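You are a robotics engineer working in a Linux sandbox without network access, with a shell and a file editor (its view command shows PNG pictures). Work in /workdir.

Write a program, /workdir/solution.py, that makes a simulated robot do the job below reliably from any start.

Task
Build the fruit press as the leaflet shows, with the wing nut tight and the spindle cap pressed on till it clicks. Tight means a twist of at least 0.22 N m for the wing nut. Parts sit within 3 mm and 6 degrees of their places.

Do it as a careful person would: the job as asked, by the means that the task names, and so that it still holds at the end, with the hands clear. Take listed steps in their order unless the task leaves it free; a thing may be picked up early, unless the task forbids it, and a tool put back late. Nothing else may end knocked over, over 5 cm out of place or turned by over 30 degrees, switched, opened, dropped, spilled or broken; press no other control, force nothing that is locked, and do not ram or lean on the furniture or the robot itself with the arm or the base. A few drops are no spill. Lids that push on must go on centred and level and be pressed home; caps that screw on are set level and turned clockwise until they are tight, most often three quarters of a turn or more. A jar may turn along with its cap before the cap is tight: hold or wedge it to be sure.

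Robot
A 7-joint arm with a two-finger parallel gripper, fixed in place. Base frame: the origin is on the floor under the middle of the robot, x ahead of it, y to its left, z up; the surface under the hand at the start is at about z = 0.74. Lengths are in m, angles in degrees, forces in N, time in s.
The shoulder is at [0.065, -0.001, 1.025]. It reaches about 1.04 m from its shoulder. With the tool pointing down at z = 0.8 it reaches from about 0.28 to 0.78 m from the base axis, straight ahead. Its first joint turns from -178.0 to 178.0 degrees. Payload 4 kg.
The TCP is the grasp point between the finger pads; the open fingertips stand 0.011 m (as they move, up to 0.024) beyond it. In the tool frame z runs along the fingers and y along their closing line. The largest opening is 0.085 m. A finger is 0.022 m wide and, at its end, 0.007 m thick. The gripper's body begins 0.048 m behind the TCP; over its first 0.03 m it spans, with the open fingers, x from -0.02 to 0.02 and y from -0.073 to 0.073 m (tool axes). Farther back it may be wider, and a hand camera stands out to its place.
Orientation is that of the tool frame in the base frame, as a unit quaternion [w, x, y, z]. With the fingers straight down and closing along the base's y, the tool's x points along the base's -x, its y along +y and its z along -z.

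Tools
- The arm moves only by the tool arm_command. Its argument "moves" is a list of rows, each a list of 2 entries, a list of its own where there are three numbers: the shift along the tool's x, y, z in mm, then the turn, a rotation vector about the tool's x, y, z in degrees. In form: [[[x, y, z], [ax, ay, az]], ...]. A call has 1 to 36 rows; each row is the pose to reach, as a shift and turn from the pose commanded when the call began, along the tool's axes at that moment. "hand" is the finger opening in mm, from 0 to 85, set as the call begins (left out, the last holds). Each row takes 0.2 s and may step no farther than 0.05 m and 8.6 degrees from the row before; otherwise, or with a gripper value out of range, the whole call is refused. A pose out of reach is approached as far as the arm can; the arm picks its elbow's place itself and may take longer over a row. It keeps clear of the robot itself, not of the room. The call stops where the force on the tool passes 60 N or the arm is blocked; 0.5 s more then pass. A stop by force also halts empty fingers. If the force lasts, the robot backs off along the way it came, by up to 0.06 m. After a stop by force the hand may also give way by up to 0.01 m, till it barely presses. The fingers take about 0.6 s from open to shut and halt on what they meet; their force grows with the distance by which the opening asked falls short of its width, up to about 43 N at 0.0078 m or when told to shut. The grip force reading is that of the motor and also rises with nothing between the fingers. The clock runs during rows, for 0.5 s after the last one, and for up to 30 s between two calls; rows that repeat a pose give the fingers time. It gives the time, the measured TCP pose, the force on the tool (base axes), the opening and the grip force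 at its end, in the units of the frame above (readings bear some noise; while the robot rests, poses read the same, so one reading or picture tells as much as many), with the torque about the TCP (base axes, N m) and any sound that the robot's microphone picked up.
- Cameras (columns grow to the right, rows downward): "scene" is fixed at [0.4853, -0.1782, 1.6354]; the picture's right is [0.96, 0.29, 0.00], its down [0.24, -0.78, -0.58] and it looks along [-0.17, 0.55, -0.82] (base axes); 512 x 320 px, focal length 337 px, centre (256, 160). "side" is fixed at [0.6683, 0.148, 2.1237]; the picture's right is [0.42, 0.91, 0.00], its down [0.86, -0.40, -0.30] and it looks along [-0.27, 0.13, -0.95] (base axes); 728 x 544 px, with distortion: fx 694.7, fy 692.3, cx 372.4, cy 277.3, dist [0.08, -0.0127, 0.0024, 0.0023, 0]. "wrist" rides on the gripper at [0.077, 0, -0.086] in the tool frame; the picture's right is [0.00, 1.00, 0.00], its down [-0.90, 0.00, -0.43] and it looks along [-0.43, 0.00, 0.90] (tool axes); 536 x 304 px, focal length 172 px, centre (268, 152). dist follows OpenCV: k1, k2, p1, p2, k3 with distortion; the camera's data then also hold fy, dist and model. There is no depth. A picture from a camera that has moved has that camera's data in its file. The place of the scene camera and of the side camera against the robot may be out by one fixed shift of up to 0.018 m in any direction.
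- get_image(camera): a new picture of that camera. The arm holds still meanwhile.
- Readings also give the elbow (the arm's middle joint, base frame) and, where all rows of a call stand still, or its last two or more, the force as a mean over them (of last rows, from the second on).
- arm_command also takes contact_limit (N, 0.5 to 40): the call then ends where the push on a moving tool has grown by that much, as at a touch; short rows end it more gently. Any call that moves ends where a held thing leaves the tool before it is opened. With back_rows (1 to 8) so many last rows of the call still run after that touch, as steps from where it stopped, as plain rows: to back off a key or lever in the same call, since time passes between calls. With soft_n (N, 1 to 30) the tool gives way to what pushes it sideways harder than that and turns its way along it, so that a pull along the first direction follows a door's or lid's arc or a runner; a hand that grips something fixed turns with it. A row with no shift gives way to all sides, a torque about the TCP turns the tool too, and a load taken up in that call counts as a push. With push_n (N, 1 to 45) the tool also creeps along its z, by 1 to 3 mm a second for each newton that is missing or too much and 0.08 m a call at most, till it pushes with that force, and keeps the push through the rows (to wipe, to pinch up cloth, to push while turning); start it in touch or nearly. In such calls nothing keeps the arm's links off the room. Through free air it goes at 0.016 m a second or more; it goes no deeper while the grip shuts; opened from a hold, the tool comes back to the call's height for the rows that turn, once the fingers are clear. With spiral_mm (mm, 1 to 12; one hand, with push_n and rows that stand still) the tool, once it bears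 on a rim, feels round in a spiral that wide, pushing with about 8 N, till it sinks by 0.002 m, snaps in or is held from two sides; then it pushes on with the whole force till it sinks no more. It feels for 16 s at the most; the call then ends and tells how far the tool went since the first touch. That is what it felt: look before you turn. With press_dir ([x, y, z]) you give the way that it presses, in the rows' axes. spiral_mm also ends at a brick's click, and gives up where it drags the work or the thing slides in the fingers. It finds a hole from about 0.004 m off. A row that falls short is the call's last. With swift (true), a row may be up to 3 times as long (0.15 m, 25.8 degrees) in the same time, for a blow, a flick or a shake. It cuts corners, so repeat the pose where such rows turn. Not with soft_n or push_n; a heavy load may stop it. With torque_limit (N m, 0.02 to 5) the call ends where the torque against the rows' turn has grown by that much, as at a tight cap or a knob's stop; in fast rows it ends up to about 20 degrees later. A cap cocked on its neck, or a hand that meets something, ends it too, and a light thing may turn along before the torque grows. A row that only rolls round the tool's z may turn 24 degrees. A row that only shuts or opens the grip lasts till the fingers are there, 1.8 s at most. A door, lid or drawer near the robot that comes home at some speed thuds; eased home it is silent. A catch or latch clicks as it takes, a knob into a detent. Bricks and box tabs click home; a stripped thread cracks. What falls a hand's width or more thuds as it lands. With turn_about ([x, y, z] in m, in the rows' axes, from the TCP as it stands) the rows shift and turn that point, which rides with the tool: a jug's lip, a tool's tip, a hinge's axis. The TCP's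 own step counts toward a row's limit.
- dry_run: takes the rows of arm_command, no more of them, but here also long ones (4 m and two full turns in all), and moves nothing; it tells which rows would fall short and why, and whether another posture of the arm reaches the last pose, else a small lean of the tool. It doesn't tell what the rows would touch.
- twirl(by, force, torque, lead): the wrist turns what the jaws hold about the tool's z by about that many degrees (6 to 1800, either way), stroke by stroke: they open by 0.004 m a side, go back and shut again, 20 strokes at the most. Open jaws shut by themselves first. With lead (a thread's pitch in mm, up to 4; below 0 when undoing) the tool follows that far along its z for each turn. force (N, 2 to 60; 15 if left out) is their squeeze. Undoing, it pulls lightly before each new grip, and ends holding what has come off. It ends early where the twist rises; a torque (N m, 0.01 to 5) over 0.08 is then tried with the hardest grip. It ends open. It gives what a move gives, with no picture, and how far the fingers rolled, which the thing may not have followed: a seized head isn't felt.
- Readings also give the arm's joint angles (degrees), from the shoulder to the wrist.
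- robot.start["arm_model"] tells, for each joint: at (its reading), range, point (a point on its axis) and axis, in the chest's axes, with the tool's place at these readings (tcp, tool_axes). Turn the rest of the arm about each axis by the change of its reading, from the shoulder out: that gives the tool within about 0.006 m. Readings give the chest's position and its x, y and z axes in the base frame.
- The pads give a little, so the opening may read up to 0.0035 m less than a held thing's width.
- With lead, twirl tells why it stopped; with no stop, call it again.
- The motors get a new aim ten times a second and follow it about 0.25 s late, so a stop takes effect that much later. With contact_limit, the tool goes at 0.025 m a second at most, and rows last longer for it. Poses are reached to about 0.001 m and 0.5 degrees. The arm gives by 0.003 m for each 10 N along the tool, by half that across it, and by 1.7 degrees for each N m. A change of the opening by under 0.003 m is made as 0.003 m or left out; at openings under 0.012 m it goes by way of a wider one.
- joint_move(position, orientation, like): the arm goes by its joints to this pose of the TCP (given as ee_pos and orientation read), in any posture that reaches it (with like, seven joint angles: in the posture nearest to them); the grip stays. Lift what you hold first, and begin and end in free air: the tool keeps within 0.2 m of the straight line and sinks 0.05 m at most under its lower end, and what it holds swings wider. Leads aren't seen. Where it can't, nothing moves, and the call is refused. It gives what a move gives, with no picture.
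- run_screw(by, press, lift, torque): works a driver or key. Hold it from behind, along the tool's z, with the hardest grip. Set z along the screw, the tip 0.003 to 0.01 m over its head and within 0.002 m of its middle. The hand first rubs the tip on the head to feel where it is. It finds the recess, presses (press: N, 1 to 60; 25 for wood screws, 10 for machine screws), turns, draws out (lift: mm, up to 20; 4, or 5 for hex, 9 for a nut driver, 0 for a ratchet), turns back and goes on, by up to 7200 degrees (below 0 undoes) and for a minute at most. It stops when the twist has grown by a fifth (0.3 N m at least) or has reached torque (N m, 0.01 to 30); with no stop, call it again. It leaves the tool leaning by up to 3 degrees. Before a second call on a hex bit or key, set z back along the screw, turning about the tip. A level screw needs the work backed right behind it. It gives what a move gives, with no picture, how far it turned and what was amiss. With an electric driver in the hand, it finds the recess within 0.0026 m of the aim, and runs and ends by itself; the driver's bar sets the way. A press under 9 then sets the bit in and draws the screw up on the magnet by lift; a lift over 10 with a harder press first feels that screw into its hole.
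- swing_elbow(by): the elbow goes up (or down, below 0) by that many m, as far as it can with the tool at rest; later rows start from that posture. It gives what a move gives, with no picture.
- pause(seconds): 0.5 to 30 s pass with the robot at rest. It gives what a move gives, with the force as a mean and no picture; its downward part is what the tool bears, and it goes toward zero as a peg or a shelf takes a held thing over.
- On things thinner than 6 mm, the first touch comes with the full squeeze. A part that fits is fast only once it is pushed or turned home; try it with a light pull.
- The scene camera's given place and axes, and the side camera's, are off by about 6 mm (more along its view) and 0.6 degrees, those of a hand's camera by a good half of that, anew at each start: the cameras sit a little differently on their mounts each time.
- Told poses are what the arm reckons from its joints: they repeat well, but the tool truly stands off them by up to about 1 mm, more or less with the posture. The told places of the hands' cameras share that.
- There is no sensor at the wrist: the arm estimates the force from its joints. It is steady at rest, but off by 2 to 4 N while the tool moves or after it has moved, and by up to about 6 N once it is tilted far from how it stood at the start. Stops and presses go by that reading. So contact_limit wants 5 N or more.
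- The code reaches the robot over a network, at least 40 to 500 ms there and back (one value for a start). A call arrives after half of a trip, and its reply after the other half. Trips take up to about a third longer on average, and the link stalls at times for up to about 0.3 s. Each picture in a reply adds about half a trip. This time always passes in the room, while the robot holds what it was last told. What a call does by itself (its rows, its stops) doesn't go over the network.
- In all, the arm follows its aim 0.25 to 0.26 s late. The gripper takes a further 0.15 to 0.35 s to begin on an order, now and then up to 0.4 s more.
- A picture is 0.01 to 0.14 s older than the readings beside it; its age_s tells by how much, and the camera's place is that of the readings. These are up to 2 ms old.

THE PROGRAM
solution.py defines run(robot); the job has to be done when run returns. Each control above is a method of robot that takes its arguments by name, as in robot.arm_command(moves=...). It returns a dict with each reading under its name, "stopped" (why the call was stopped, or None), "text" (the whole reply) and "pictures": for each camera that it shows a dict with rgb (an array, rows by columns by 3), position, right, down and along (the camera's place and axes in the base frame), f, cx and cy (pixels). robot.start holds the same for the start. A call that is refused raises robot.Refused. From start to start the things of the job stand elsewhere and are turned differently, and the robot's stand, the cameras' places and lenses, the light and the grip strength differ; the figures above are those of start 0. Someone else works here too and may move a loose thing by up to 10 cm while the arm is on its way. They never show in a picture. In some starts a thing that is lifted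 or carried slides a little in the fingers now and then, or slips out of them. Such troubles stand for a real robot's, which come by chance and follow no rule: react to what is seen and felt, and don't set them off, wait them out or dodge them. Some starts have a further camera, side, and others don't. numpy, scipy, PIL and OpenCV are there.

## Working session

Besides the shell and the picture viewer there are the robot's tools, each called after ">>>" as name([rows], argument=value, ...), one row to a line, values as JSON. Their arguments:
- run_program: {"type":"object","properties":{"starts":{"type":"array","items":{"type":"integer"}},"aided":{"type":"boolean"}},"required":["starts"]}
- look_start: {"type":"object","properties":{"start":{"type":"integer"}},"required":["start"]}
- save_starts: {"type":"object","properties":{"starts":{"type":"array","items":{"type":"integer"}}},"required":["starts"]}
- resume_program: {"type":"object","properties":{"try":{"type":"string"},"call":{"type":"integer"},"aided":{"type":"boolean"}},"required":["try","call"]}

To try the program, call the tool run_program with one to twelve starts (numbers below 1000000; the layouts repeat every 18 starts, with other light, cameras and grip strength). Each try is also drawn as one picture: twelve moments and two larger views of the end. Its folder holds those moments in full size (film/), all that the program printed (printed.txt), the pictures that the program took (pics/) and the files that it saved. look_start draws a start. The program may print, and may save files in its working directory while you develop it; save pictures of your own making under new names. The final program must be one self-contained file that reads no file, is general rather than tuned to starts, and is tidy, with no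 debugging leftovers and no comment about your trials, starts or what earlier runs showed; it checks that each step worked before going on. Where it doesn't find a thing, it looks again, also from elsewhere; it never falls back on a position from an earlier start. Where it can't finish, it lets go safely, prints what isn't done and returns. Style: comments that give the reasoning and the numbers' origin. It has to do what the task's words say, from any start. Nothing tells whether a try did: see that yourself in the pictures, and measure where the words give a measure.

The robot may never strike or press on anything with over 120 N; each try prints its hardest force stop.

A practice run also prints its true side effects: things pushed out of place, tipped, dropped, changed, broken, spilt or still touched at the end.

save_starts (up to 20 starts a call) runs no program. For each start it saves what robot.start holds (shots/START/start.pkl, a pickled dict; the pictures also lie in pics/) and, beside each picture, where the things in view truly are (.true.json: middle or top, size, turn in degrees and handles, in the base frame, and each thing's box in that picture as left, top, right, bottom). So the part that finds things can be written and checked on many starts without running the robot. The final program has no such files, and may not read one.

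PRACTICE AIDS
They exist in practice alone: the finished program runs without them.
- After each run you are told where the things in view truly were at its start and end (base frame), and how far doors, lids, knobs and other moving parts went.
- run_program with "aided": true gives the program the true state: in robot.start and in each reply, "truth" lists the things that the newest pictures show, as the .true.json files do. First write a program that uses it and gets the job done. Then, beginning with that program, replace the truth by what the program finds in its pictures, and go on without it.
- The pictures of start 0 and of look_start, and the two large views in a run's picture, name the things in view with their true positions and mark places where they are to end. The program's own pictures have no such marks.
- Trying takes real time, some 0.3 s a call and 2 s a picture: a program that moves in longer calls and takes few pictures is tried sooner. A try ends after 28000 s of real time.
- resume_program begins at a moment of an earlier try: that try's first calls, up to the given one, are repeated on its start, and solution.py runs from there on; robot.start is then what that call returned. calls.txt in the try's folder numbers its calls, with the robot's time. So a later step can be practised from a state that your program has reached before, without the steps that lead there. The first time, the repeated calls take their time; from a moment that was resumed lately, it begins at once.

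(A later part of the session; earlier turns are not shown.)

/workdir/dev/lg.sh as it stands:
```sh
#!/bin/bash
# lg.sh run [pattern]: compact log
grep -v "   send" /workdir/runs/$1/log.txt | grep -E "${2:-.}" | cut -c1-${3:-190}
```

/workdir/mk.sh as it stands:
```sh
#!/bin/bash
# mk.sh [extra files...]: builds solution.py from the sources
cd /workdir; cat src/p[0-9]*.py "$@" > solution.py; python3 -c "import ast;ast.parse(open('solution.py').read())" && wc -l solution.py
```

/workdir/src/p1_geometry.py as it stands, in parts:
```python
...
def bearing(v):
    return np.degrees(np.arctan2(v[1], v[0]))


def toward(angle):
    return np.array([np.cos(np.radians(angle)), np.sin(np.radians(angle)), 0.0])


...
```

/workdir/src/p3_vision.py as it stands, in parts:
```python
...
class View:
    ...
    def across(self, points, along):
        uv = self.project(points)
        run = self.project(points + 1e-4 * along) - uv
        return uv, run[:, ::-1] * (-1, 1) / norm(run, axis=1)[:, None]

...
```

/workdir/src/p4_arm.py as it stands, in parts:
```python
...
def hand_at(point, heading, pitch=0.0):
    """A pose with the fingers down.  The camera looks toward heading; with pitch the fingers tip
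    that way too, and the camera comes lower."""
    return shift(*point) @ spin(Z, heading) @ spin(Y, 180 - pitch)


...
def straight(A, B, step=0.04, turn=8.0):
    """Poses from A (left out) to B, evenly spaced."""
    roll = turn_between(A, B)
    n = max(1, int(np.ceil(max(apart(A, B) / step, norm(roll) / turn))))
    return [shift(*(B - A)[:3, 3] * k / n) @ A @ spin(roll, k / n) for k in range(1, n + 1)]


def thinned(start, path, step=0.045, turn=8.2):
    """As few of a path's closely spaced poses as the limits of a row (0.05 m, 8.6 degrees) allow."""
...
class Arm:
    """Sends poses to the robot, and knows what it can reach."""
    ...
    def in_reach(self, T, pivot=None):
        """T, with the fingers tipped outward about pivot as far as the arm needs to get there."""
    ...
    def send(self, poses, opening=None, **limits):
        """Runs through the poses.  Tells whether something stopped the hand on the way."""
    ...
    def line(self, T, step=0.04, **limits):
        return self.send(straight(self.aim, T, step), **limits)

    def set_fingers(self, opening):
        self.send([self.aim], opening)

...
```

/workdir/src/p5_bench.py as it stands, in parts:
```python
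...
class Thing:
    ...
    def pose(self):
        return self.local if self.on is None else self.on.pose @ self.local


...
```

View /workdir/runs/019_start2/film.png

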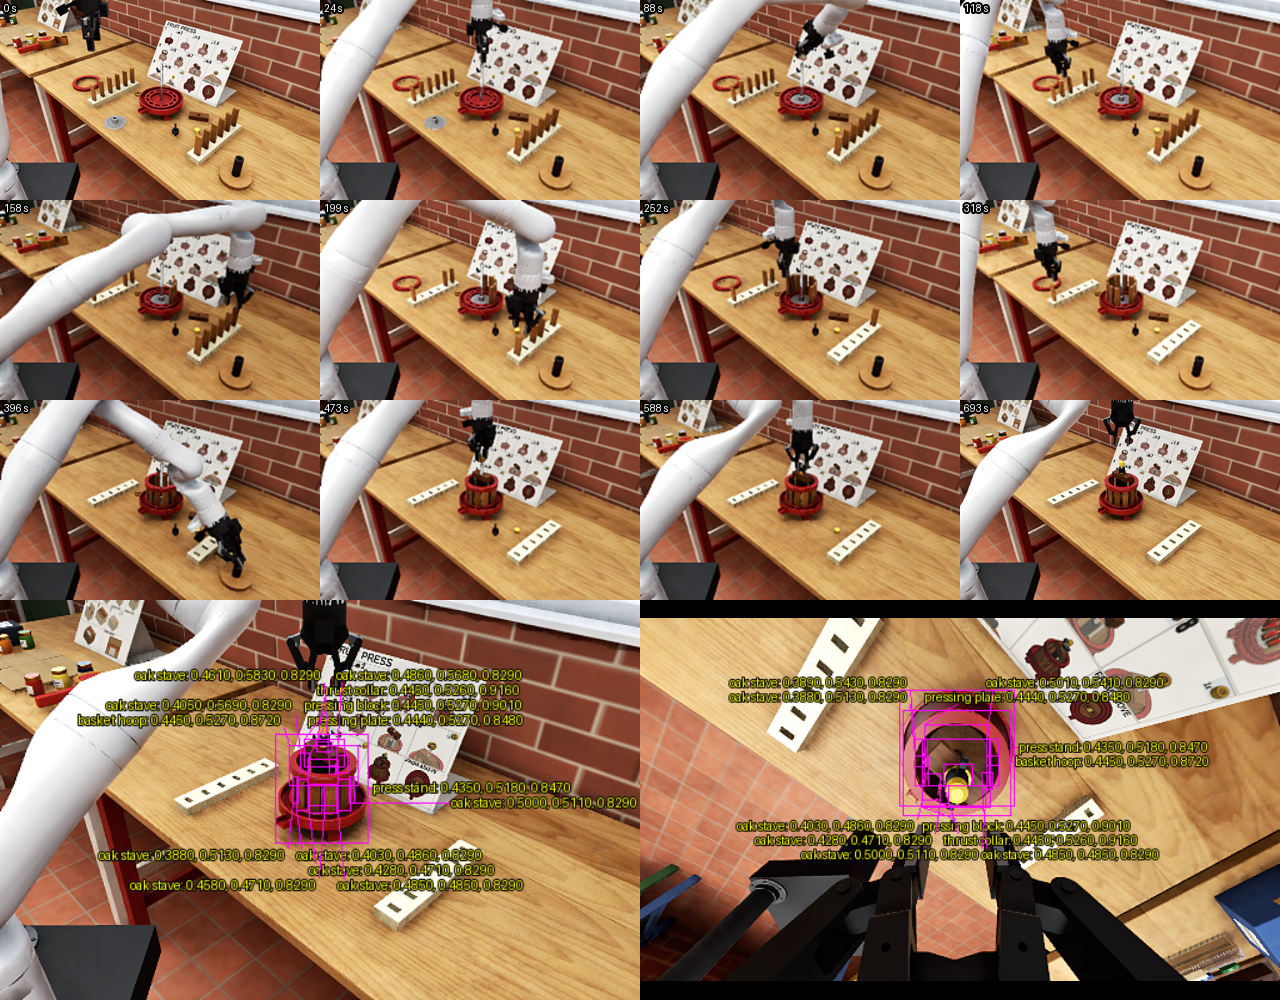

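```bash
cd /workdir && for r in 0 5; do echo == $r; dev/lg.sh 019_start$r "False|FIND" 170; grep -B4 -A1 "left the\|heard" runs/019_start$r/log.txt | cut -c1-260;  done; for r in 2 7; do echo == $r;  dev/lg.sh 019_start$r "False|FIND|held" 150; done
```

```text
== 0
159 339.8 FIND stave ... 
154 329.9  follow stave True share 0.87 ([0.3, -0.0, 0.0], [0.0, 0.0, 0.1]) [0.3976 0.1903 0.7935] ([0.397, 0.19, 0.793], -45.0, 0, [0.746, 0.841])
155 332.7    send 8 None {'contact_limit': 9} [0.3899, 0.1829, 0.8507] err [0.1, 0.4, -0.2] 0.1 F [0.6, 0.4, 1.1] Tz 0.01 gap 0.0357 d0.376 j6 32/34 j7 19/39 j3 25 
156 334.1    send 1 0  [0.3899, 0.183, 0.8509] err [0.1, 0.5, -0.0] 0.2 F [0.6, 0.5, 1.5] Tz 0.01 gap 0.022 d0.376 j6 32/34 j7 20/39 j3 25 
157 335.2    send 2 None  [0.3895, 0.1823, 0.8751] err [-0.3, -0.2, 0.2] 0.1 F [0.7, -0.5, -0.6] Tz -0.01 gap 0.022 d0.385 j6 36/38 j7 19/36 j3 27 
158 338.0    send 16 None  [0.3415, 0.3728, 0.9996] err [12.5, -49.0, 88.8] 6.3 F [-0.2, -1.3, -0.9] Tz -0.05 gap 0.0 d0.526 j6 65/66 j7 17/24 j3 20 ['heard: thud', 'stopped in row 10: the held thing left the tool; the command']
159 339.8    send 5 None  [0.3417, 0.3724, 1.0503] err [0.2, -0.4, 0.7] 0.2 F [0.3, -0.6, -2.5] Tz -0.01 gap 0.0 d0.554 j6 74/74 j7 17/23 j3 20 
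== 5
 25  73.5 FIND disc ... 
 29  82.2 FIND disc [0.3465 0.4069 0.74  ] 0
 80 186.8 FIND stave ... 
 20  64.3  follow disc True share (0.53, 0.74) ([0.9, -0.6, 0.0], [0.0, 0.0, 0.0]) [0.3441 0.408  0.752 ] ([0.343, 0.409, 0.752], -19.0, 0, [0.74, 0.764])
 21  67.2    send 9 None {'contact_limit': 9} [0.3491, 0.404, 0.772] err [0.6, 0.3, 0.4] 0.3 F [-1.0, -0.3, 3.7] Tz 0.07 gap 0.0481 d0.502 j6 53/53 j7 -40/-40 j3 -1 
 22  69.2    send 1 0  [0.3484, 0.4043, 0.7722] err [-0.1, 0.6, 0.6] 0.4 F [0.0, -1.0, 2.7] Tz -0.01 gap 0.0239 d0.501 j6 53/53 j7 -41/-41 j3 -1 
 23  70.4    send 2 None  [0.3483, 0.4039, 0.7962] err [-0.2, 0.2, 0.6] 0.4 F [0.2, -0.6, 0.5] Tz -0.09 gap 0.0239 d0.502 j6 55/55 j7 -43/-43 j3 -0 
 24  71.8    send 15 None  [0.3481, 0.4043, 0.9646] err [-153.9, -115.0, -32.4] 8.6 F [0.6, -1.7, 2.2] Tz -0.21 gap 0.0 d0.532 j6 71/72 j7 -61/-60 j3 2 ['stopped in row 5: the held thing left the tool; the commande']
 25  73.5    send 5 None  [0.3481, 0.4038, 1.0144] err [0.0, -0.5, -0.2] 0.2 F [-2.1, -1.2, 0.8] Tz -0.35 gap 0.0 d0.551 j6 78/78 j7 -66/-65 j3 3 
--
 76 179.7  follow rack True share 0.84 ([0.2, -0.0, 0.0], [0.0, 0.0, -0.0]) [0.2858 0.6117 0.75  ] 
 76 179.7  follow stave True share 0.85 ([-0.1, -0.0, 0.0], [0.0, 0.0, 0.1]) [0.27   0.5961 0.7935] ([0.269, 0.596, 0.793], -45.0, 0, [0.746, 0.841])
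 77 182.4    send 8 None {'contact_limit': 9} [0.2767, 0.6026, 0.8515] err [0.3, 0.2, 0.5] 0.1 F [-0.7, -1.1, 3.6] Tz 0.17 gap 0.0359 d0.654 j6 70/72 j7 -25/-35 j3 -21 
 78 183.8    send 1 0  [0.2768, 0.6027, 0.8514] err [0.4, 0.3, 0.4] 0.1 F [-0.7, -1.1, 3.5] Tz 0.17 gap 0.0221 d0.654 j6 70/72 j7 -25/-35 j3 -21 
 79 185.1    send 2 None  [0.2769, 0.6023, 0.8756] err [0.5, -0.1, 0.6] 0.1 F [0.4, 0.0, -0.1] Tz -0.23 gap 0.0 d0.659 j6 73/75 j7 -25/-34 j3 -21 ['stopped in row 2: the held thing left the tool; the commande']
 80 186.8    send 5 None  [0.2763, 0.6026, 0.9264] err [-0.6, 0.3, 0.8] 0.0 F [-1.2, -0.3, 1.1] Tz -0.13 gap 0.0 d0.674 j6 81/82 j7 -25/-33 j3 -21 
== 2
 25  71.9  held disc 0.7 ([-0.1, 0.4, -0.3], [0.1, 0.4, -0.0]) [0.443  0.5269 0.9785] 0.7 ([0.444, 0.527, 0.979], 131.0, 0, [0.967, 0.991])
 37 107.2  held stave 0.79 ([0.5, -0.1, -0.6], [0.0, -0.4, -0.0]) [0.4845 0.4841 0.8535] 0.4 ([0.485, 0.484, 0.853], -136.0, 0, [0.806, 0.901])
 48 127.9  held stave 0.81 ([0.4, -0.4, 0.1], [-0.1, -0.4, 0.0]) [0.5001 0.5103 0.853 ] 0.3 ([0.485, 0.485, 0.829], -136.0, 0, [0.782, 0.877])
 59 147.2  held stave 0.67 ([0.4, 0.0, -1.2], [0.0, -0.2, 0.0]) [0.5023 0.5429 0.8517] 1.0 ([0.502, 0.543, 0.851], -76.0, 1, [0.803, 0.899])
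 62 150.1  held stave 0.81 ([-1.6, -0.3, -0.7], [-0.1, 1.0, -0.0]) [0.5008 0.5412 0.8523] 0.4 ([0.501, 0.542, 0.852], -76.0, 1, [0.805, 0.9])
 73 167.2  held stave 0.76 ([0.8, -0.0, 0.0], [-0.0, -0.6, -0.0]) [0.4861 0.5656 0.8531] 0.7 ([0.487, 0.566, 0.853], -46.0, 0, [0.806, 0.901])
 84 185.5  held stave 0.77 ([0.5, -0.2, 0.1], [-0.1, -0.4, 0.0]) [0.4599 0.5835 0.8548] 0.3 ([0.46, 0.584, 0.855], -16.0, 0, [0.807, 0.902])
 87 188.9  held stave 0.77 ([-0.4, 0.3, 0.5], [0.2, 0.1, -0.0]) [0.461  0.5826 0.8548] 0.3 ([0.461, 0.583, 0.854], -16.0, 0, [0.807, 0.902])
 98 208.8  held stave 0.78 ([0.1, -0.1, 0.1], [-0.1, -0.2, -0.0]) [0.4312 0.584  0.8528] 0.1 ([0.46, 0.583, 0.829], -16.0, 0, [0.782, 0.877])
109 230.0  held stave 0.6 ([2.1, 0.1, 0.3], [0.1, -1.4, 0.0]) [0.4047 0.571  0.8556] 1.4 ([0.405, 0.571, 0.853], 44.0, 0, [0.805, 0.9])
120 252.4  held stave 0.72 ([1.1, -0.0, -0.0], [0.0, -0.7, -0.0]) [0.389  0.5441 0.8539] 0.8 ([0.389, 0.545, 0.854], 74.0, 0, [0.807, 0.902])
123 255.5  held stave 0.72 ([-0.1, 0.3, -0.6], [0.1, 0.0, -0.0]) [0.3886 0.5442 0.8539] 0.8 ([0.388, 0.545, 0.854], 74.0, 0, [0.807, 0.902])
134 274.4  held stave 0.83 ([0.1, 0.4, -0.9], [0.3, -0.2, -0.0]) [0.3867 0.5121 0.8531] 0.3 ([0.388, 0.512, 0.854], -76.0, 1, [0.806, 0.902])
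145 291.3  held stave 0.83 ([0.7, 0.1, 0.1], [0.1, -0.3, 0.0]) [0.4026 0.4872 0.8545] 0.3 ([0.403, 0.488, 0.854], -46.0, 0, [0.806, 0.901])
156 309.7  held stave 0.87 ([0.4, -1.0, -0.4], [-0.3, -0.2, 0.1]) [0.4284 0.4714 0.8538] 0.2 ([0.429, 0.472, 0.853], -16.0, 0, [0.805, 0.9])
167 329.0  held stave 0.81 ([0.4, -0.2, 0.5], [0.1, -0.3, 0.0]) [0.4581 0.4702 0.8536] 0.5 ([0.459, 0.47, 0.854], -166.0, 0, [0.806, 0.901])
170 332.5  held stave 0.83 ([0.2, -0.5, -0.3], [-0.1, -0.1, 0.0]) [0.4584 0.4706 0.8535] 0.4 ([0.459, 0.47, 0.853], -166.0, 0, [0.806, 0.901])
181 354.6  held hoop 0.45 ([-0.6, -0.1, -0.4], [0.2, 1.1, -0.1]) [0.4437 0.5259 0.8969] 1.2 ([0.444, 0.526, 0.895], 79.0, 3, [0.882, 0.908])
192 374.7 FIND plate ... 
197 386.1 FIND plate [0.6695 0.1506 0.74  ] 0
204 402.0  held plate 0.68 ([-0.3, -0.0, -1.4], [-0.0, -0.0, 0.0]) [0.4425 0.5262 1.0072] 0.2 ([0.443, 0.527, 1.007], -22.0, 0, [0.965, 1.05])
210 423.5  follow block False share (0.19, 0.05) ([-0.0, 0.0, 0.0], [0.0, 0.0, 0.0]) [0.5972 0.4563 0.75  ] ([0.539, 0.429, 0.75], -10.0, 0, [0.74, 0.
210 423.5 FIND block ... 
214 431.2 FIND block [0.5258 0.4229 0.74  ] 0
221 447.7  held block 0.8 ([0.2, 0.4, -0.6], [-0.0, 0.1, -0.1]) [0.4426 0.5278 0.9743] 0.2 ([0.443, 0.528, 0.975], -46.0, 0, [0.965, 0.985])
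232 473.4  held collar 0.45 ([0.0, 0.1, -0.3], [-0.0, 0.0, 0.0]) [0.4438 0.527  0.971 ] 0.1 ([0.444, 0.527, 0.971], 1.0, 0, [0.965, 0.976])
243 497.4  held nut 0.25 ([0.1, 0.5, 1.3], [-0.0, 0.0, 0.1]) [0.4435 0.527  0.9792] 0.4 
324 673.1  held cap 0.56 ([0.2, -0.1, 0.8], [-0.0, -0.6, -0.0]) [0.4437 0.5265 0.9761] 0.4 
327 676.2  held cap 0.57 ([0.0, -0.0, 0.1], [-0.0, -0.5, -0.0]) [0.4443 0.5266 0.9741] 0.8 
330 679.1  held cap 0.55 ([-0.1, -0.6, -0.0], [-0.0, -0.2, -0.0]) [0.4448 0.5264 0.9742] 0.9 
== 7
 25  72.2  held disc 0.82 ([0.2, 0.0, -0.2], [0.0, 0.3, 0.0]) [0.4375 0.4831 0.9784] 0.7 ([0.438, 0.483, 0.978], -41.0, 0, [0.966, 0.991])
 37 107.3  held stave 0.74 ([0.4, -0.0, -0.0], [-0.0, -0.3, -0.0]) [0.4799 0.443  0.8534] 0.4 ([0.48, 0.443, 0.854], -134.0, 0, [0.806, 0.901])
 40 110.4  held stave 0.79 ([-0.2, -0.7, -0.3], [-0.2, 0.1, 0.0]) [0.4792 0.4417 0.8541] 0.2 ([0.479, 0.442, 0.854], -134.0, 0, [0.807, 0.902])
 51 132.1  held stave 0.77 ([-0.2, -0.8, -0.1], [-0.3, 0.1, 0.0]) [0.4935 0.4689 0.8539] 0.3 ([0.493, 0.469, 0.854], -104.0, 0, [0.807, 0.902])
 54 135.2  held stave 0.76 ([-1.1, -0.4, 0.6], [-0.1, 0.6, 0.0]) [0.494  0.4694 0.8553] 0.5 ([0.494, 0.47, 0.855], -104.0, 1, [0.807, 0.903])
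 65 154.7  held stave 0.77 ([0.1, 0.1, -0.4], [0.2, -0.1, 0.0]) [0.4935 0.4995 0.8537] 0.4 ([0.493, 0.469, 0.829], -104.0, 0, [0.782, 0.877])
 76 171.7  held stave 0.78 ([0.3, 0.3, 0.0], [0.2, -0.3, 0.0]) [0.4777 0.5239 0.854 ] 0.2 ([0.478, 0.525, 0.854], -44.0, 1, [0.806, 0.901])
 87 188.7  held stave 0.78 ([0.2, 0.1, -0.1], [0.1, -0.2, 0.0]) [0.4507 0.5391 0.8528] 0.2 ([0.451, 0.54, 0.853], -14.0, 0, [0.805, 0.9])
 98 207.6  held stave 0.82 ([-0.2, 0.0, 0.2], [0.0, 0.0, 0.0]) [0.4221 0.539  0.8548] 0.2 ([0.422, 0.54, 0.855], 17.0, 0, [0.807, 0.902])
109 228.3  held stave 0.79 ([-0.0, 0.7, -0.7], [0.1, 0.1, -0.0]) [0.3944 0.5245 0.8529] 0.2 ([0.394, 0.525, 0.854], 45.0, 0, [0.806, 0.901])
120 246.7  held stave 0.86 ([-0.2, 0.2, 0.1], [0.0, 0.1, -0.0]) [0.381  0.497  0.8537] 0.1 ([0.381, 0.497, 0.854], -104.0, 0, [0.807, 0.902])
131 265.4  held stave 0.87 ([-0.2, 0.3, 0.7], [0.1, 0.3, 0.0]) [0.3809 0.466  0.8551] 0.4 ([0.381, 0.467, 0.855], -74.0, 0, [0.807, 0.902])
142 284.1  held stave 0.89 ([-0.7, -0.1, 0.5], [-0.2, 0.5, -0.0]) [0.3964 0.4413 0.8561] 0.3 ([0.396, 0.442, 0.856], -44.0, 0, [0.809, 0.904])
153 301.9  held stave 0.86 ([0.3, -0.1, 0.2], [-0.1, -0.2, -0.0]) [0.4232 0.4265 0.8539] 0.3 ([0.423, 0.427, 0.854], -14.0, 0, [0.806, 0.901])
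164 319.3  held stave 0.84 ([-2.5, -0.3, 0.8], [-0.1, 1.8, 0.0]) [0.4526 0.4287 0.853 ] 1.7 ([0.423, 0.427, 0.829], -14.0, 0, [0.782, 0.877])
166 320.5  held stave 0.74 ([1.4, -0.5, -0.5], [-0.2, -0.8, 0.0]) [0.4535 0.4271 0.854 ] 0.6 ([0.479, 0.443, 0.829], -134.0, 0, [0.782, 0.877])
177 343.4  held hoop 0.55 ([0.5, -0.6, -0.1], [-0.0, -0.1, 0.2]) [0.436  0.4815 0.8959] 0.4 ([0.436, 0.482, 0.896], 159.0, 0, [0.887, 0.905])
188 364.8  held plate 0.66 ([-1.0, -0.2, -0.3], [-0.0, 0.4, 0.0]) [0.4365 0.4839 1.0081] 0.4 ([0.436, 0.485, 1.008], 23.0, 0, [0.965, 1.051])
199 392.5  held block 0.83 ([0.3, -0.4, -0.2], [0.0, 0.0, -0.0]) [0.4362 0.4819 0.9754] 0.1 ([0.436, 0.483, 0.976], 136.0, 0, [0.966, 0.986])
210 413.6  held collar 0.58 ([0.0, -0.1, -0.4], [-0.0, 0.1, -0.0]) [0.4366 0.4834 0.9708] 0.3 ([0.436, 0.484, 0.971], 113.0, 0, [0.966, 0.976])
221 434.0  held nut 0.27 ([-0.2, -0.2, 0.2], [-0.0, 0.6, -0.1]) [0.4359 0.4839 0.9778] 0.9 
305 603.7  held cap 0.61 ([0.1, -0.2, 1.1], [-0.0, -0.0, 0.0]) [0.4369 0.4839 0.9753] 0.4 
```

```bash
cd /workdir && cat > dev/e15.py <<'EOF'

def run(robot):
    np.set_printoptions(suppress=True, linewidth=220, precision=1)
    a=Arm(robot); f=open('log.txt','w')
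    def plate():
        for cam in('wrist','scene'):
            t=robot.get_image(camera=cam)['truth']; t=t['things'] if isinstance(t,dict) else t
            t=[x for x in t if 'plate' in x['name']]
            if t: return t[0]
    p=np.array(plate()['centre'])
    def H(p,z): return a.in_reach(hand_at((p[0],p[1],z),bearing(p)-180))
    a.send(thinned(a.aim,a.across(a.aim,H(p,1.0))),0.06)
    for k in range(26):
        a.line(H(p,0.9),opening=0.06); t=plate(); p=np.array(t['centre'])
        if t['foot_top_z'][1]<0.82 or t['foot_top_z'][1]>0.83: print('fallen',t,file=f); break
        a.line(H(p,0.86)); a.line(H(p,0.79),contact_limit=12); a.set_fingers(0); z0=a.pose[2,3]; g=a.gap
        try:
            t0=time.time()
            a.line(H(p,0.9),0.02); q=p+0.05*toward(bearing(p)-90)
            a.send(sum([straight(H(p,0.9),H(q,0.9),0.015)+straight(H(q,0.9),H(p,0.9),0.015) for _ in range(3)],[]))
            t=plate(); print(k,'slide',round(1e3*(t['centre'][2]-0.7825-(a.pose[2,3]-z0)),1),1e3*(np.array(t['centre'][:2])-a.pose[:2,3]),t['yaw'],t['tilt'],g,a.gap,file=f)
            a.line(H(p,0.83)); a.line(H(p,0.788),0.005,contact_limit=9)
        except Slipped:
            print(k,'OUT',a.pose[:3,3]*1e3,a.gap,a.heard,file=f); a.heard=''
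        f.flush(); a.set_fingers(0.06)
import time
EOF
./mk.sh dev/e15.py; grep -B3 "left the" runs/018_start0/log.txt runs/019_start2/log.txt | cut -c1-250
```

```text
1294 solution.py
runs/018_start0/log.txt- 21  66.6    send 9 None {'contact_limit': 9} [0.1506, 0.4141, 0.7719] err [0.2, 0.4, 0.3] 0.5 F [0.0, -1.0, 0.7] Tz 0.02 gap 0.0479 d0.357 j6 38/60 j7 -17/-15 j3 31 
runs/018_start0/log.txt- 22  68.6    send 1 0  [0.1504, 0.4139, 0.7719] err [-0.0, 0.2, 0.3] 0.5 F [0.2, -0.8, 1.3] Tz 0.0 gap 0.0255 d0.357 j6 38/60 j7 -17/-15 j3 31 
runs/018_start0/log.txt- 23  69.7    send 2 None  [0.1502, 0.4129, 0.7969] err [-0.2, -0.8, 1.3] 0.5 F [0.5, -1.7, -1.6] Tz 0.02 gap 0.016 d0.357 j6 39/60 j7 -24/-19 j3 33 
runs/018_start0/log.txt: 24  70.4    send 17 None  [0.1507, 0.4131, 0.7988] err [-196.1, -69.1, -197.6] 45.1 F [0.4, -1.7, -1.4] Tz -0.02 gap 0.0 d0.357 j6 39/60 j7 -24/-20 j3 33 ['stopped in row 1: the held thing left the tool; the commande']
--
runs/019_start2/log.txt-188 368.4    send 10 None {'contact_limit': 9} [0.667, 0.1477, 0.8281] err [0.3, -0.2, 0.5] 0.1 F [-2.5, -1.2, 3.1] Tz -0.05 gap 0.0484 d0.515 j6 38/59 j7 -69/-60 j3 34 
runs/019_start2/log.txt-189 370.1    send 1 0  [0.6668, 0.1478, 0.8282] err [0.1, -0.1, 0.6] 0.1 F [-2.4, -1.1, 3.0] Tz -0.08 gap 0.026 d0.514 j6 38/59 j7 -69/-60 j3 34 
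runs/019_start2/log.txt-190 371.3    send 2 None  [0.6665, 0.1474, 0.8518] err [-0.2, -0.5, 0.2] 0.2 F [-1.1, -2.8, -2.5] Tz 0.13 gap 0.026 d0.517 j6 40/60 j7 -73/-63 j3 35 
runs/019_start2/log.txt:191 373.1    send 21 None  [0.6663, 0.1486, 1.0546] err [217.9, -373.5, 1.1] 74.0 F [-1.6, -2.4, 0.2] Tz 0.06 gap 0.0 d0.579 j6 59/74 j7 -102/-89 j3 45 ['heard: thud', 'stopped in row 6: the held thing left the tool; the comma
```

>>> run_program(starts=[0,2,18,20], aided=true)

```text
start 0: the program ran to its end; ended at 538 s after 277 calls; force stops 0; side effects: none; picture: runs/020_start0/film.png
truly, at the start (base frame, m): press stand middle [0.337, 0.479, 0.847], turned -45.0 degrees; drain disc middle [0.146, 0.418, 0.752], turned -35.0 degrees; pressing plate middle [0.551, 0.105, 0.782], turned -156.0 degrees; basket hoop middle [0.061, 0.736, 0.748], turned -133.0 degrees; pressing block middle [0.426, 0.34, 0.75], turned -136.0 degrees; thrust collar middle [0.205, 0.57, 0.745], turned -10.0 degrees; oak stave middle [0.22, 0.682, 0.793], turned -53.0 degrees; oak stave middle [0.491, 0.283, 0.793], turned -45.0 degrees; oak stave middle [0.115, 0.602, 0.793], turned -53.0 degrees; oak stave middle [0.397, 0.19, 0.793], turned -45.0 degrees; oak stave middle [0.522, 0.314, 0.793], turned -45.0 degrees; oak stave middle [0.15, 0.629, 0.793], turned -53.0 degrees; oak stave middle [0.428, 0.221, 0.793], turned -45.0 degrees; oak stave middle [0.045, 0.549, 0.793], turned -53.0 degrees; oak stave middle [0.185, 0.656, 0.793], turned -53.0 degrees; oak stave middle [0.459, 0.252, 0.793], turned -45.0 degrees
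truly, at the end (base frame, m): press stand middle [0.337, 0.479, 0.847], turned -45.0 degrees; drain disc middle [0.146, 0.418, 0.752], turned -35.0 degrees; pressing plate middle [0.563, 0.088, 0.782], turned -149.0 degrees; basket hoop middle [0.061, 0.736, 0.748], turned -133.0 degrees; pressing block middle [0.426, 0.34, 0.75], turned -136.0 degrees; thrust collar middle [0.205, 0.57, 0.745], turned -10.0 degrees; oak stave middle [0.22, 0.682, 0.793], turned -53.0 degrees; oak stave middle [0.491, 0.283, 0.793], turned -45.0 degrees; oak stave middle [0.115, 0.602, 0.793], turned -53.0 degrees; oak stave middle [0.397, 0.19, 0.793], turned -45.0 degrees; oak stave middle [0.522, 0.314, 0.793], turned -45.0 degrees; oak stave middle [0.15, 0.629, 0.793], turned -53.0 degrees; oak stave middle [0.428, 0.221, 0.793], turned -45.0 degrees; oak stave middle [0.045, 0.549, 0.793], turned -53.0 degrees; oak stave middle [0.185, 0.656, 0.793], turned -53.0 degrees; oak stave middle [0.459, 0.252, 0.793], turned -45.0 degrees

start 2: the program ran to its end; ended at 527 s after 282 calls; force stops 0; side effects: none; picture: runs/020_start2/film.png
truly, at the start (base frame, m): press stand middle [0.435, 0.518, 0.847], turned -46.0 degrees; drain disc middle [0.259, 0.429, 0.752], turned 148.0 degrees; pressing plate middle [0.67, 0.153, 0.782], turned -28.0 degrees; basket hoop middle [0.08, 0.732, 0.748], turned 110.0 degrees; pressing block middle [0.598, 0.456, 0.75], turned -15.0 degrees; thrust collar middle [0.339, 0.637, 0.745], turned 16.0 degrees; oak stave middle [0.307, 0.718, 0.793], turned -45.0 degrees; oak stave middle [0.687, 0.358, 0.793], turned -46.0 degrees; oak stave middle [0.214, 0.624, 0.793], turned -45.0 degrees; oak stave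 middle [0.592, 0.266, 0.793], turned -46.0 degrees; oak stave middle [0.719, 0.388, 0.793], turned -46.0 degrees; oak stave middle [0.245, 0.656, 0.793], turned -45.0 degrees; oak stave middle [0.624, 0.296, 0.793], turned -46.0 degrees; oak stave middle [0.152, 0.562, 0.793], turned -45.0 degrees; oak stave middle [0.276, 0.687, 0.793], turned -45.0 degrees; oak stave middle [0.655, 0.327, 0.793], turned -46.0 degrees
truly, at the end (base frame, m): press stand middle [0.435, 0.518, 0.847], turned -46.0 degrees; drain disc middle [0.259, 0.429, 0.752], turned 148.0 degrees; pressing plate middle [0.691, 0.097, 0.782], turned -15.0 degrees; basket hoop middle [0.08, 0.732, 0.748], turned 110.0 degrees; pressing block middle [0.598, 0.456, 0.75], turned -15.0 degrees; thrust collar middle [0.339, 0.637, 0.745], turned 16.0 degrees; oak stave middle [0.307, 0.718, 0.793], turned -45.0 degrees; oak stave middle [0.687, 0.358, 0.793], turned -46.0 degrees; oak stave middle [0.214, 0.624, 0.793], turned -45.0 degrees; oak stave middle [0.592, 0.266, 0.793], turned -46.0 degrees; oak stave middle [0.719, 0.388, 0.793], turned -46.0 degrees; oak stave middle [0.245, 0.656, 0.793], turned -45.0 degrees; oak stave middle [0.624, 0.296, 0.793], turned -46.0 degrees; oak stave middle [0.152, 0.562, 0.793], turned -45.0 degrees; oak stave middle [0.276, 0.687, 0.793], turned -45.0 degrees; oak stave middle [0.655, 0.327, 0.793], turned -46.0 degrees

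start 18: the program ran to its end; ended at 589 s after 288 calls; force stops 0; side effects: none; picture: runs/020_start18/film.png
truly, at the start (base frame, m): press stand middle [0.337, 0.479, 0.847], turned -45.0 degrees; drain disc middle [0.146, 0.418, 0.752], turned -36.0 degrees; pressing plate middle [0.551, 0.104, 0.782], turned -156.0 degrees; basket hoop middle [0.061, 0.736, 0.748], turned -133.0 degrees; pressing block middle [0.426, 0.34, 0.75], turned -136.0 degrees; thrust collar middle [0.205, 0.57, 0.745], turned -11.0 degrees; oak stave middle [0.22, 0.682, 0.793], turned -53.0 degrees; oak stave middle [0.491, 0.283, 0.793], turned -45.0 degrees; oak stave middle [0.115, 0.602, 0.793], turned -53.0 degrees; oak stave middle [0.397, 0.19, 0.793], turned -45.0 degrees; oak stave middle [0.522, 0.314, 0.793], turned -45.0 degrees; oak stave middle [0.15, 0.629, 0.793], turned -53.0 degrees; oak stave middle [0.428, 0.221, 0.793], turned -45.0 degrees; oak stave middle [0.045, 0.549, 0.793], turned -53.0 degrees; oak stave middle [0.185, 0.655, 0.793], turned -53.0 degrees; oak stave middle [0.459, 0.252, 0.793], turned -45.0 degrees
truly, at the end (base frame, m): press stand middle [0.337, 0.479, 0.847], turned -45.0 degrees; drain disc middle [0.146, 0.418, 0.752], turned -36.0 degrees; pressing plate middle [0.561, 0.108, 0.782], turned -146.0 degrees; basket hoop middle [0.061, 0.736, 0.748], turned -133.0 degrees; pressing block middle [0.426, 0.34, 0.75], turned -136.0 degrees; thrust collar middle [0.205, 0.57, 0.745], turned -11.0 degrees; oak stave middle [0.22, 0.682, 0.793], turned -53.0 degrees; oak stave middle [0.491, 0.283, 0.793], turned -45.0 degrees; oak stave middle [0.115, 0.602, 0.793], turned -53.0 degrees; oak stave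 middle [0.397, 0.19, 0.793], turned -45.0 degrees; oak stave middle [0.522, 0.314, 0.793], turned -45.0 degrees; oak stave middle [0.15, 0.629, 0.793], turned -53.0 degrees; oak stave middle [0.428, 0.221, 0.793], turned -45.0 degrees; oak stave middle [0.045, 0.549, 0.793], turned -53.0 degrees; oak stave middle [0.185, 0.655, 0.793], turned -53.0 degrees; oak stave middle [0.459, 0.252, 0.793], turned -45.0 degrees

start 20: the program ran to its end; ended at 598 s after 281 calls; force stops 0; side effects: none; picture: runs/020_start20/film.png
truly, at the start (base frame, m): press stand middle [0.435, 0.518, 0.847], turned -46.0 degrees; drain disc middle [0.259, 0.429, 0.752], turned 148.0 degrees; pressing plate middle [0.67, 0.153, 0.782], turned -28.0 degrees; basket hoop middle [0.08, 0.732, 0.748], turned 110.0 degrees; pressing block middle [0.598, 0.456, 0.75], turned -15.0 degrees; thrust collar middle [0.339, 0.637, 0.745], turned 16.0 degrees; oak stave middle [0.307, 0.718, 0.793], turned -45.0 degrees; oak stave middle [0.687, 0.358, 0.793], turned -46.0 degrees; oak stave middle [0.214, 0.624, 0.793], turned -45.0 degrees; oak stave middle [0.592, 0.266, 0.793], turned -46.0 degrees; oak stave middle [0.719, 0.388, 0.793], turned -46.0 degrees; oak stave middle [0.245, 0.656, 0.793], turned -45.0 degrees; oak stave middle [0.624, 0.296, 0.793], turned -46.0 degrees; oak stave middle [0.152, 0.562, 0.793], turned -45.0 degrees; oak stave middle [0.276, 0.687, 0.793], turned -45.0 degrees; oak stave middle [0.655, 0.327, 0.793], turned -46.0 degrees
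truly, at the end (base frame, m): press stand middle [0.435, 0.518, 0.847], turned -46.0 degrees; drain disc middle [0.259, 0.429, 0.752], turned 148.0 degrees; pressing plate middle [0.69, 0.11, 0.782], turned -14.0 degrees; basket hoop middle [0.08, 0.732, 0.748], turned 110.0 degrees; pressing block middle [0.598, 0.456, 0.75], turned -15.0 degrees; thrust collar middle [0.339, 0.637, 0.745], turned 16.0 degrees; oak stave middle [0.307, 0.718, 0.793], turned -45.0 degrees; oak stave middle [0.687, 0.358, 0.793], turned -46.0 degrees; oak stave middle [0.214, 0.624, 0.793], turned -45.0 degrees; oak stave middle [0.592, 0.266, 0.793], turned -46.0 degrees; oak stave middle [0.719, 0.388, 0.793], turned -46.0 degrees; oak stave middle [0.245, 0.656, 0.793], turned -45.0 degrees; oak stave middle [0.624, 0.296, 0.793], turned -46.0 degrees; oak stave middle [0.152, 0.562, 0.793], turned -45.0 degrees; oak stave middle [0.276, 0.687, 0.793], turned -45.0 degrees; oak stave middle [0.655, 0.327, 0.793], turned -46.0 degrees
```

```bash
cd /workdir && for r in runs/020_*; do echo $r; cut -c1-100 $r/log.txt; done
```

```text
runs/020_start0
0 slide -0.7 [0. 0.] -156.0 0 0.0251 0.0251
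1 slide 0.7 [-0.4  0. ] -155.0 0 0.0251 0.0251
2 OUT [554.3  92.  900.3] 0.0 heard: thud
3 slide 0.2 [0.  1.2] -149.0 0 0.0239 0.0239
4 OUT [555.3  94.8 878.5] 0.0 
5 slide -0.2 [0.3 0. ] -148.0 0 0.0239 0.0239
6 OUT [552.7  92.7 900.9] 0.0 
7 slide -0.3 [-1.3  0.1] -148.0 0 0.0239 0.0239
8 slide 0.2 [0.1 0.4] -148.0 0 0.0239 0.0239
9 slide -0.1 [0.6 0. ] -149.0 0 0.0239 0.0239
10 slide 0.2 [0.1 0.3] -149.0 0 0.0239 0.0239
11 slide -0.3 [-0.1  0.3] -150.0 0 0.0239 0.0239
12 slide -0.1 [0.  0.2] -149.0 0 0.0239 0.0239
13 slide -0.5 [0.8 0.8] -149.0 0 0.0239 0.0239
14 slide -0.1 [0.1 0.8] -149.0 0 0.0239 0.0239
15 slide 0.7 [ 1.4 -0.1] -149.0 0 0.0239 0.0239
16 slide 0.2 [-0.8 -0.6] -149.0 0 0.0239 0.0239
17 slide 0.1 [-0.1  0.4] -149.0 0 0.0239 0.0239
18 slide 0.2 [0.  0.1] -149.0 0 0.0239 0.0239
19 slide 0.1 [1. 0.] -149.0 0 0.0239 0.0239
20 slide -0.5 [-0.9  0.3] -149.0 0 0.0239 0.0239
21 slide -0.5 [ 0.5 -0.3] -149.0 0 0.0239 0.0239
22 slide 0.2 [-0.3  0.3] -149.0 0 0.0239 0.0239
23 slide -0.4 [-0.7  0.8] -149.0 0 0.0239 0.0239
24 slide 0.2 [-0.6 -0.5] -149.0 0 0.0239 0.0239
25 slide -0.4 [-0.7  0.2] -149.0 0 0.0239 0.0239
runs/020_start18
0 slide -0.3 [1. 1.] -148.0 0 0.0253 0.024
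1 slide 0.0 [-0.1  0.4] -147.0 0 0.024 0.024
2 slide -0.5 [-0.2  0.3] -147.0 0 0.024 0.024
3 slide -0.5 [0.5 0.4] -147.0 0 0.024 0.024
4 slide 0.1 [0.7 0.1] -147.0 0 0.024 0.024
5 slide 0.1 [-0.1 -0.6] -147.0 0 0.024 0.024
6 slide -0.4 [-0.6 -0.8] -147.0 0 0.024 0.024
7 slide -0.6 [-0.2 -0.1] -147.0 0 0.024 0.024
8 slide 0.4 [-0.6  0.9] -147.0 0 0.024 0.024
9 slide -0.4 [-0.6  0.5] -147.0 0 0.024 0.024
10 slide -0.7 [-0.8 -0.1] -147.0 0 0.024 0.024
11 slide 0.3 [ 0.1 -0.1] -146.0 0 0.024 0.024
12 slide -0.3 [-0.8  0.5] -146.0 0 0.024 0.024
13 slide -0.2 [ 0.4 -0.2] -147.0 0 0.024 0.024
14 slide -0.9 [-0.1  0.2] -147.0 0 0.024 0.024
15 slide -0.5 [0.3 0.2] -147.0 0 0.024 0.024
16 slide -0.4 [ 0.1 -0.1] -147.0 0 0.024 0.024
17 slide 0.7 [0.6 0.6] -147.0 0 0.024 0.024
18 slide 0.2 [0.3 0. ] -147.0 0 0.024 0.024
19 slide 0.3 [ 0.4 -0.6] -147.0 0 0.024 0.024
20 slide 0.0 [0.7 0.7] -147.0 0 0.024 0.024
21 slide 0.3 [-0.3 -0.2] -147.0 0 0.024 0.024
22 slide -0.7 [ 0.1 -0.2] -146.0 0 0.024 0.024
23 slide -0.9 [0.5 1.6] -146.0 0 0.024 0.024
24 slide 0.4 [0.4 0.4] -146.0 0 0.024 0.024
25 slide -0.6 [0.8 0.7] -146.0 0 0.024 0.024
runs/020_start2
0 slide 0.8 [ 0.5 -0.3] -28.0 0 0.026 0.026
1 OUT [678.2 117.2 900.2] 0.0 heard: thud
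2 slide 0.6 [-0.2 -0.4] -30.0 0 0.0256 0.0256
3 slide 0.3 [0.6 0. ] -30.0 0 0.0256 0.0256
4 slide 0.1 [0.5 0. ] -26.0 0 0.0256 0.0256
5 slide 0.6 [-0.2 -0.4] -26.0 0 0.0256 0.0256
6 slide 0.5 [1.5 0.1] -26.0 0 0.0256 0.0256
7 slide -0.4 [0.4 0.1] -25.0 0 0.0256 0.0256
8 slide -0.1 [-0.5  0.6] -25.0 0 0.0256 0.0256
9 slide -0.4 [0.1 0.5] -25.0 0 0.0256 0.0256
10 slide -0.3 [ 0.8 -0.1] -24.0 0 0.0256 0.0256
11 slide 0.5 [0.7 0.5] -24.0 0 0.0256 0.0256
12 slide -0.1 [0.3 0.7] -23.0 0 0.0252 0.0252
13 slide 0.2 [-0.5  0.3] -23.0 0 0.0252 0.0252
14 slide -0.3 [0.7 0.2] -23.0 0 0.0252 0.0252
15 slide 0.4 [-0.1  0.7] -23.0 0 0.0252 0.0252
16 slide -0.3 [ 0.6 -0.1] -22.0 0 0.0252 0.0252
17 slide 0.3 [0.2 0.4] -21.0 0 0.0252 0.0252
18 slide 0.1 [-0.5 -0.1] -14.0 0 0.0248 0.0241
19 slide -1.2 [-0.4 -0.2] -13.0 0 0.0241 0.0241
20 slide 0.4 [0.1 0.2] -13.0 0 0.0241 0.0241
21 OUT [686.4 120.  900.5] 0.0 heard: thud
22 slide 0.0 [-0.2 -0.4] -14.0 0 0.0241 0.0241
23 slide 0.4 [-0.2  0. ] -15.0 0 0.0241 0.0241
24 slide -0.2 [-0.6 -0.3] -15.0 0 0.0241 0.0241
25 slide 0.4 [ 0.4 -0.7] -15.0 0 0.0241 0.0241
runs/020_start20
0 slide -0.3 [-0.1 -0.3] -26.0 0 0.026 0.0255
1 slide -0.3 [ 0.8 -0.3] -21.0 0 0.0255 0.0255
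2 slide -0.5 [0.3 0.2] -10.0 0 0.024 0.024
3 slide -0.4 [0.4 0.1] -10.0 0 0.024 0.024
4 slide -0.5 [-0.2 -0.9] -10.0 0 0.024 0.024
5 slide 0.8 [ 0.7 -0.4] -11.0 0 0.024 0.024
6 slide 0.4 [-0.2 -0.3] -10.0 0 0.024 0.024
7 slide 0.2 [-0.4 -0.1] -11.0 0 0.024 0.024
8 slide -0.3 [-0.9 -0.6] -11.0 0 0.024 0.024
9 slide -0.4 [0.4 0.1] -11.0 0 0.024 0.024
10 slide 0.6 [ 0.  -0.4] -11.0 0 0.024 0.024
11 slide -0.3 [-0.3 -0.1] -11.0 0 0.024 0.024
12 slide -43.1 [1.3 0.1] -11.0 0 0.024 0.024
13 slide 0.1 [-0.4 -0.2] -12.0 0 0.024 0.024
14 slide 1.0 [-0.5 -0.5] -11.0 0 0.024 0.024
15 slide 0.1 [-1.5  0.1] -11.0 0 0.024 0.024
16 slide -0.7 [-1.   0.1] -11.0 0 0.024 0.024
17 OUT [683.6 129.2 900. ] 0.0 heard: thud
18 slide -0.6 [-0.4  0. ] -13.0 0 0.024 0.024
19 slide 0.6 [ 0.1 -0.4] -13.0 0 0.024 0.024
20 slide -0.1 [ 0.3 -0.4] -13.0 0 0.024 0.024
21 OUT [689.3 114.  901.1] 0.0 
22 slide 0.5 [ 0.9 -0.9] -13.0 0 0.024 0.024
23 slide 0.6 [ 0.5 -0.6] -13.0 0 0.024 0.024
24 slide -0.1 [1.  0.4] -13.0 0 0.024 0.024
25 slide -1.2 [-0.5 -1.4] -13.0 0 0.024 0.024
```

```bash
cd /workdir && head -12 runs/020_start0/calls.txt | cut -c1-200; grep -h -B2 "left the" runs/020_start*/calls.txt | cut -c1-200 | head -40
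```

```text
1 0.1 s get_image
2 5.5 s arm_command
3 6.9 s arm_command
4 7.1 s get_image
5 8.4 s arm_command
6 11.9 s arm_command
7 13.5 s arm_command
8 15.4 s arm_command
9 20.9 s arm_command
10 21.2 s get_image
11 22.4 s arm_command
12 25.0 s arm_command
```

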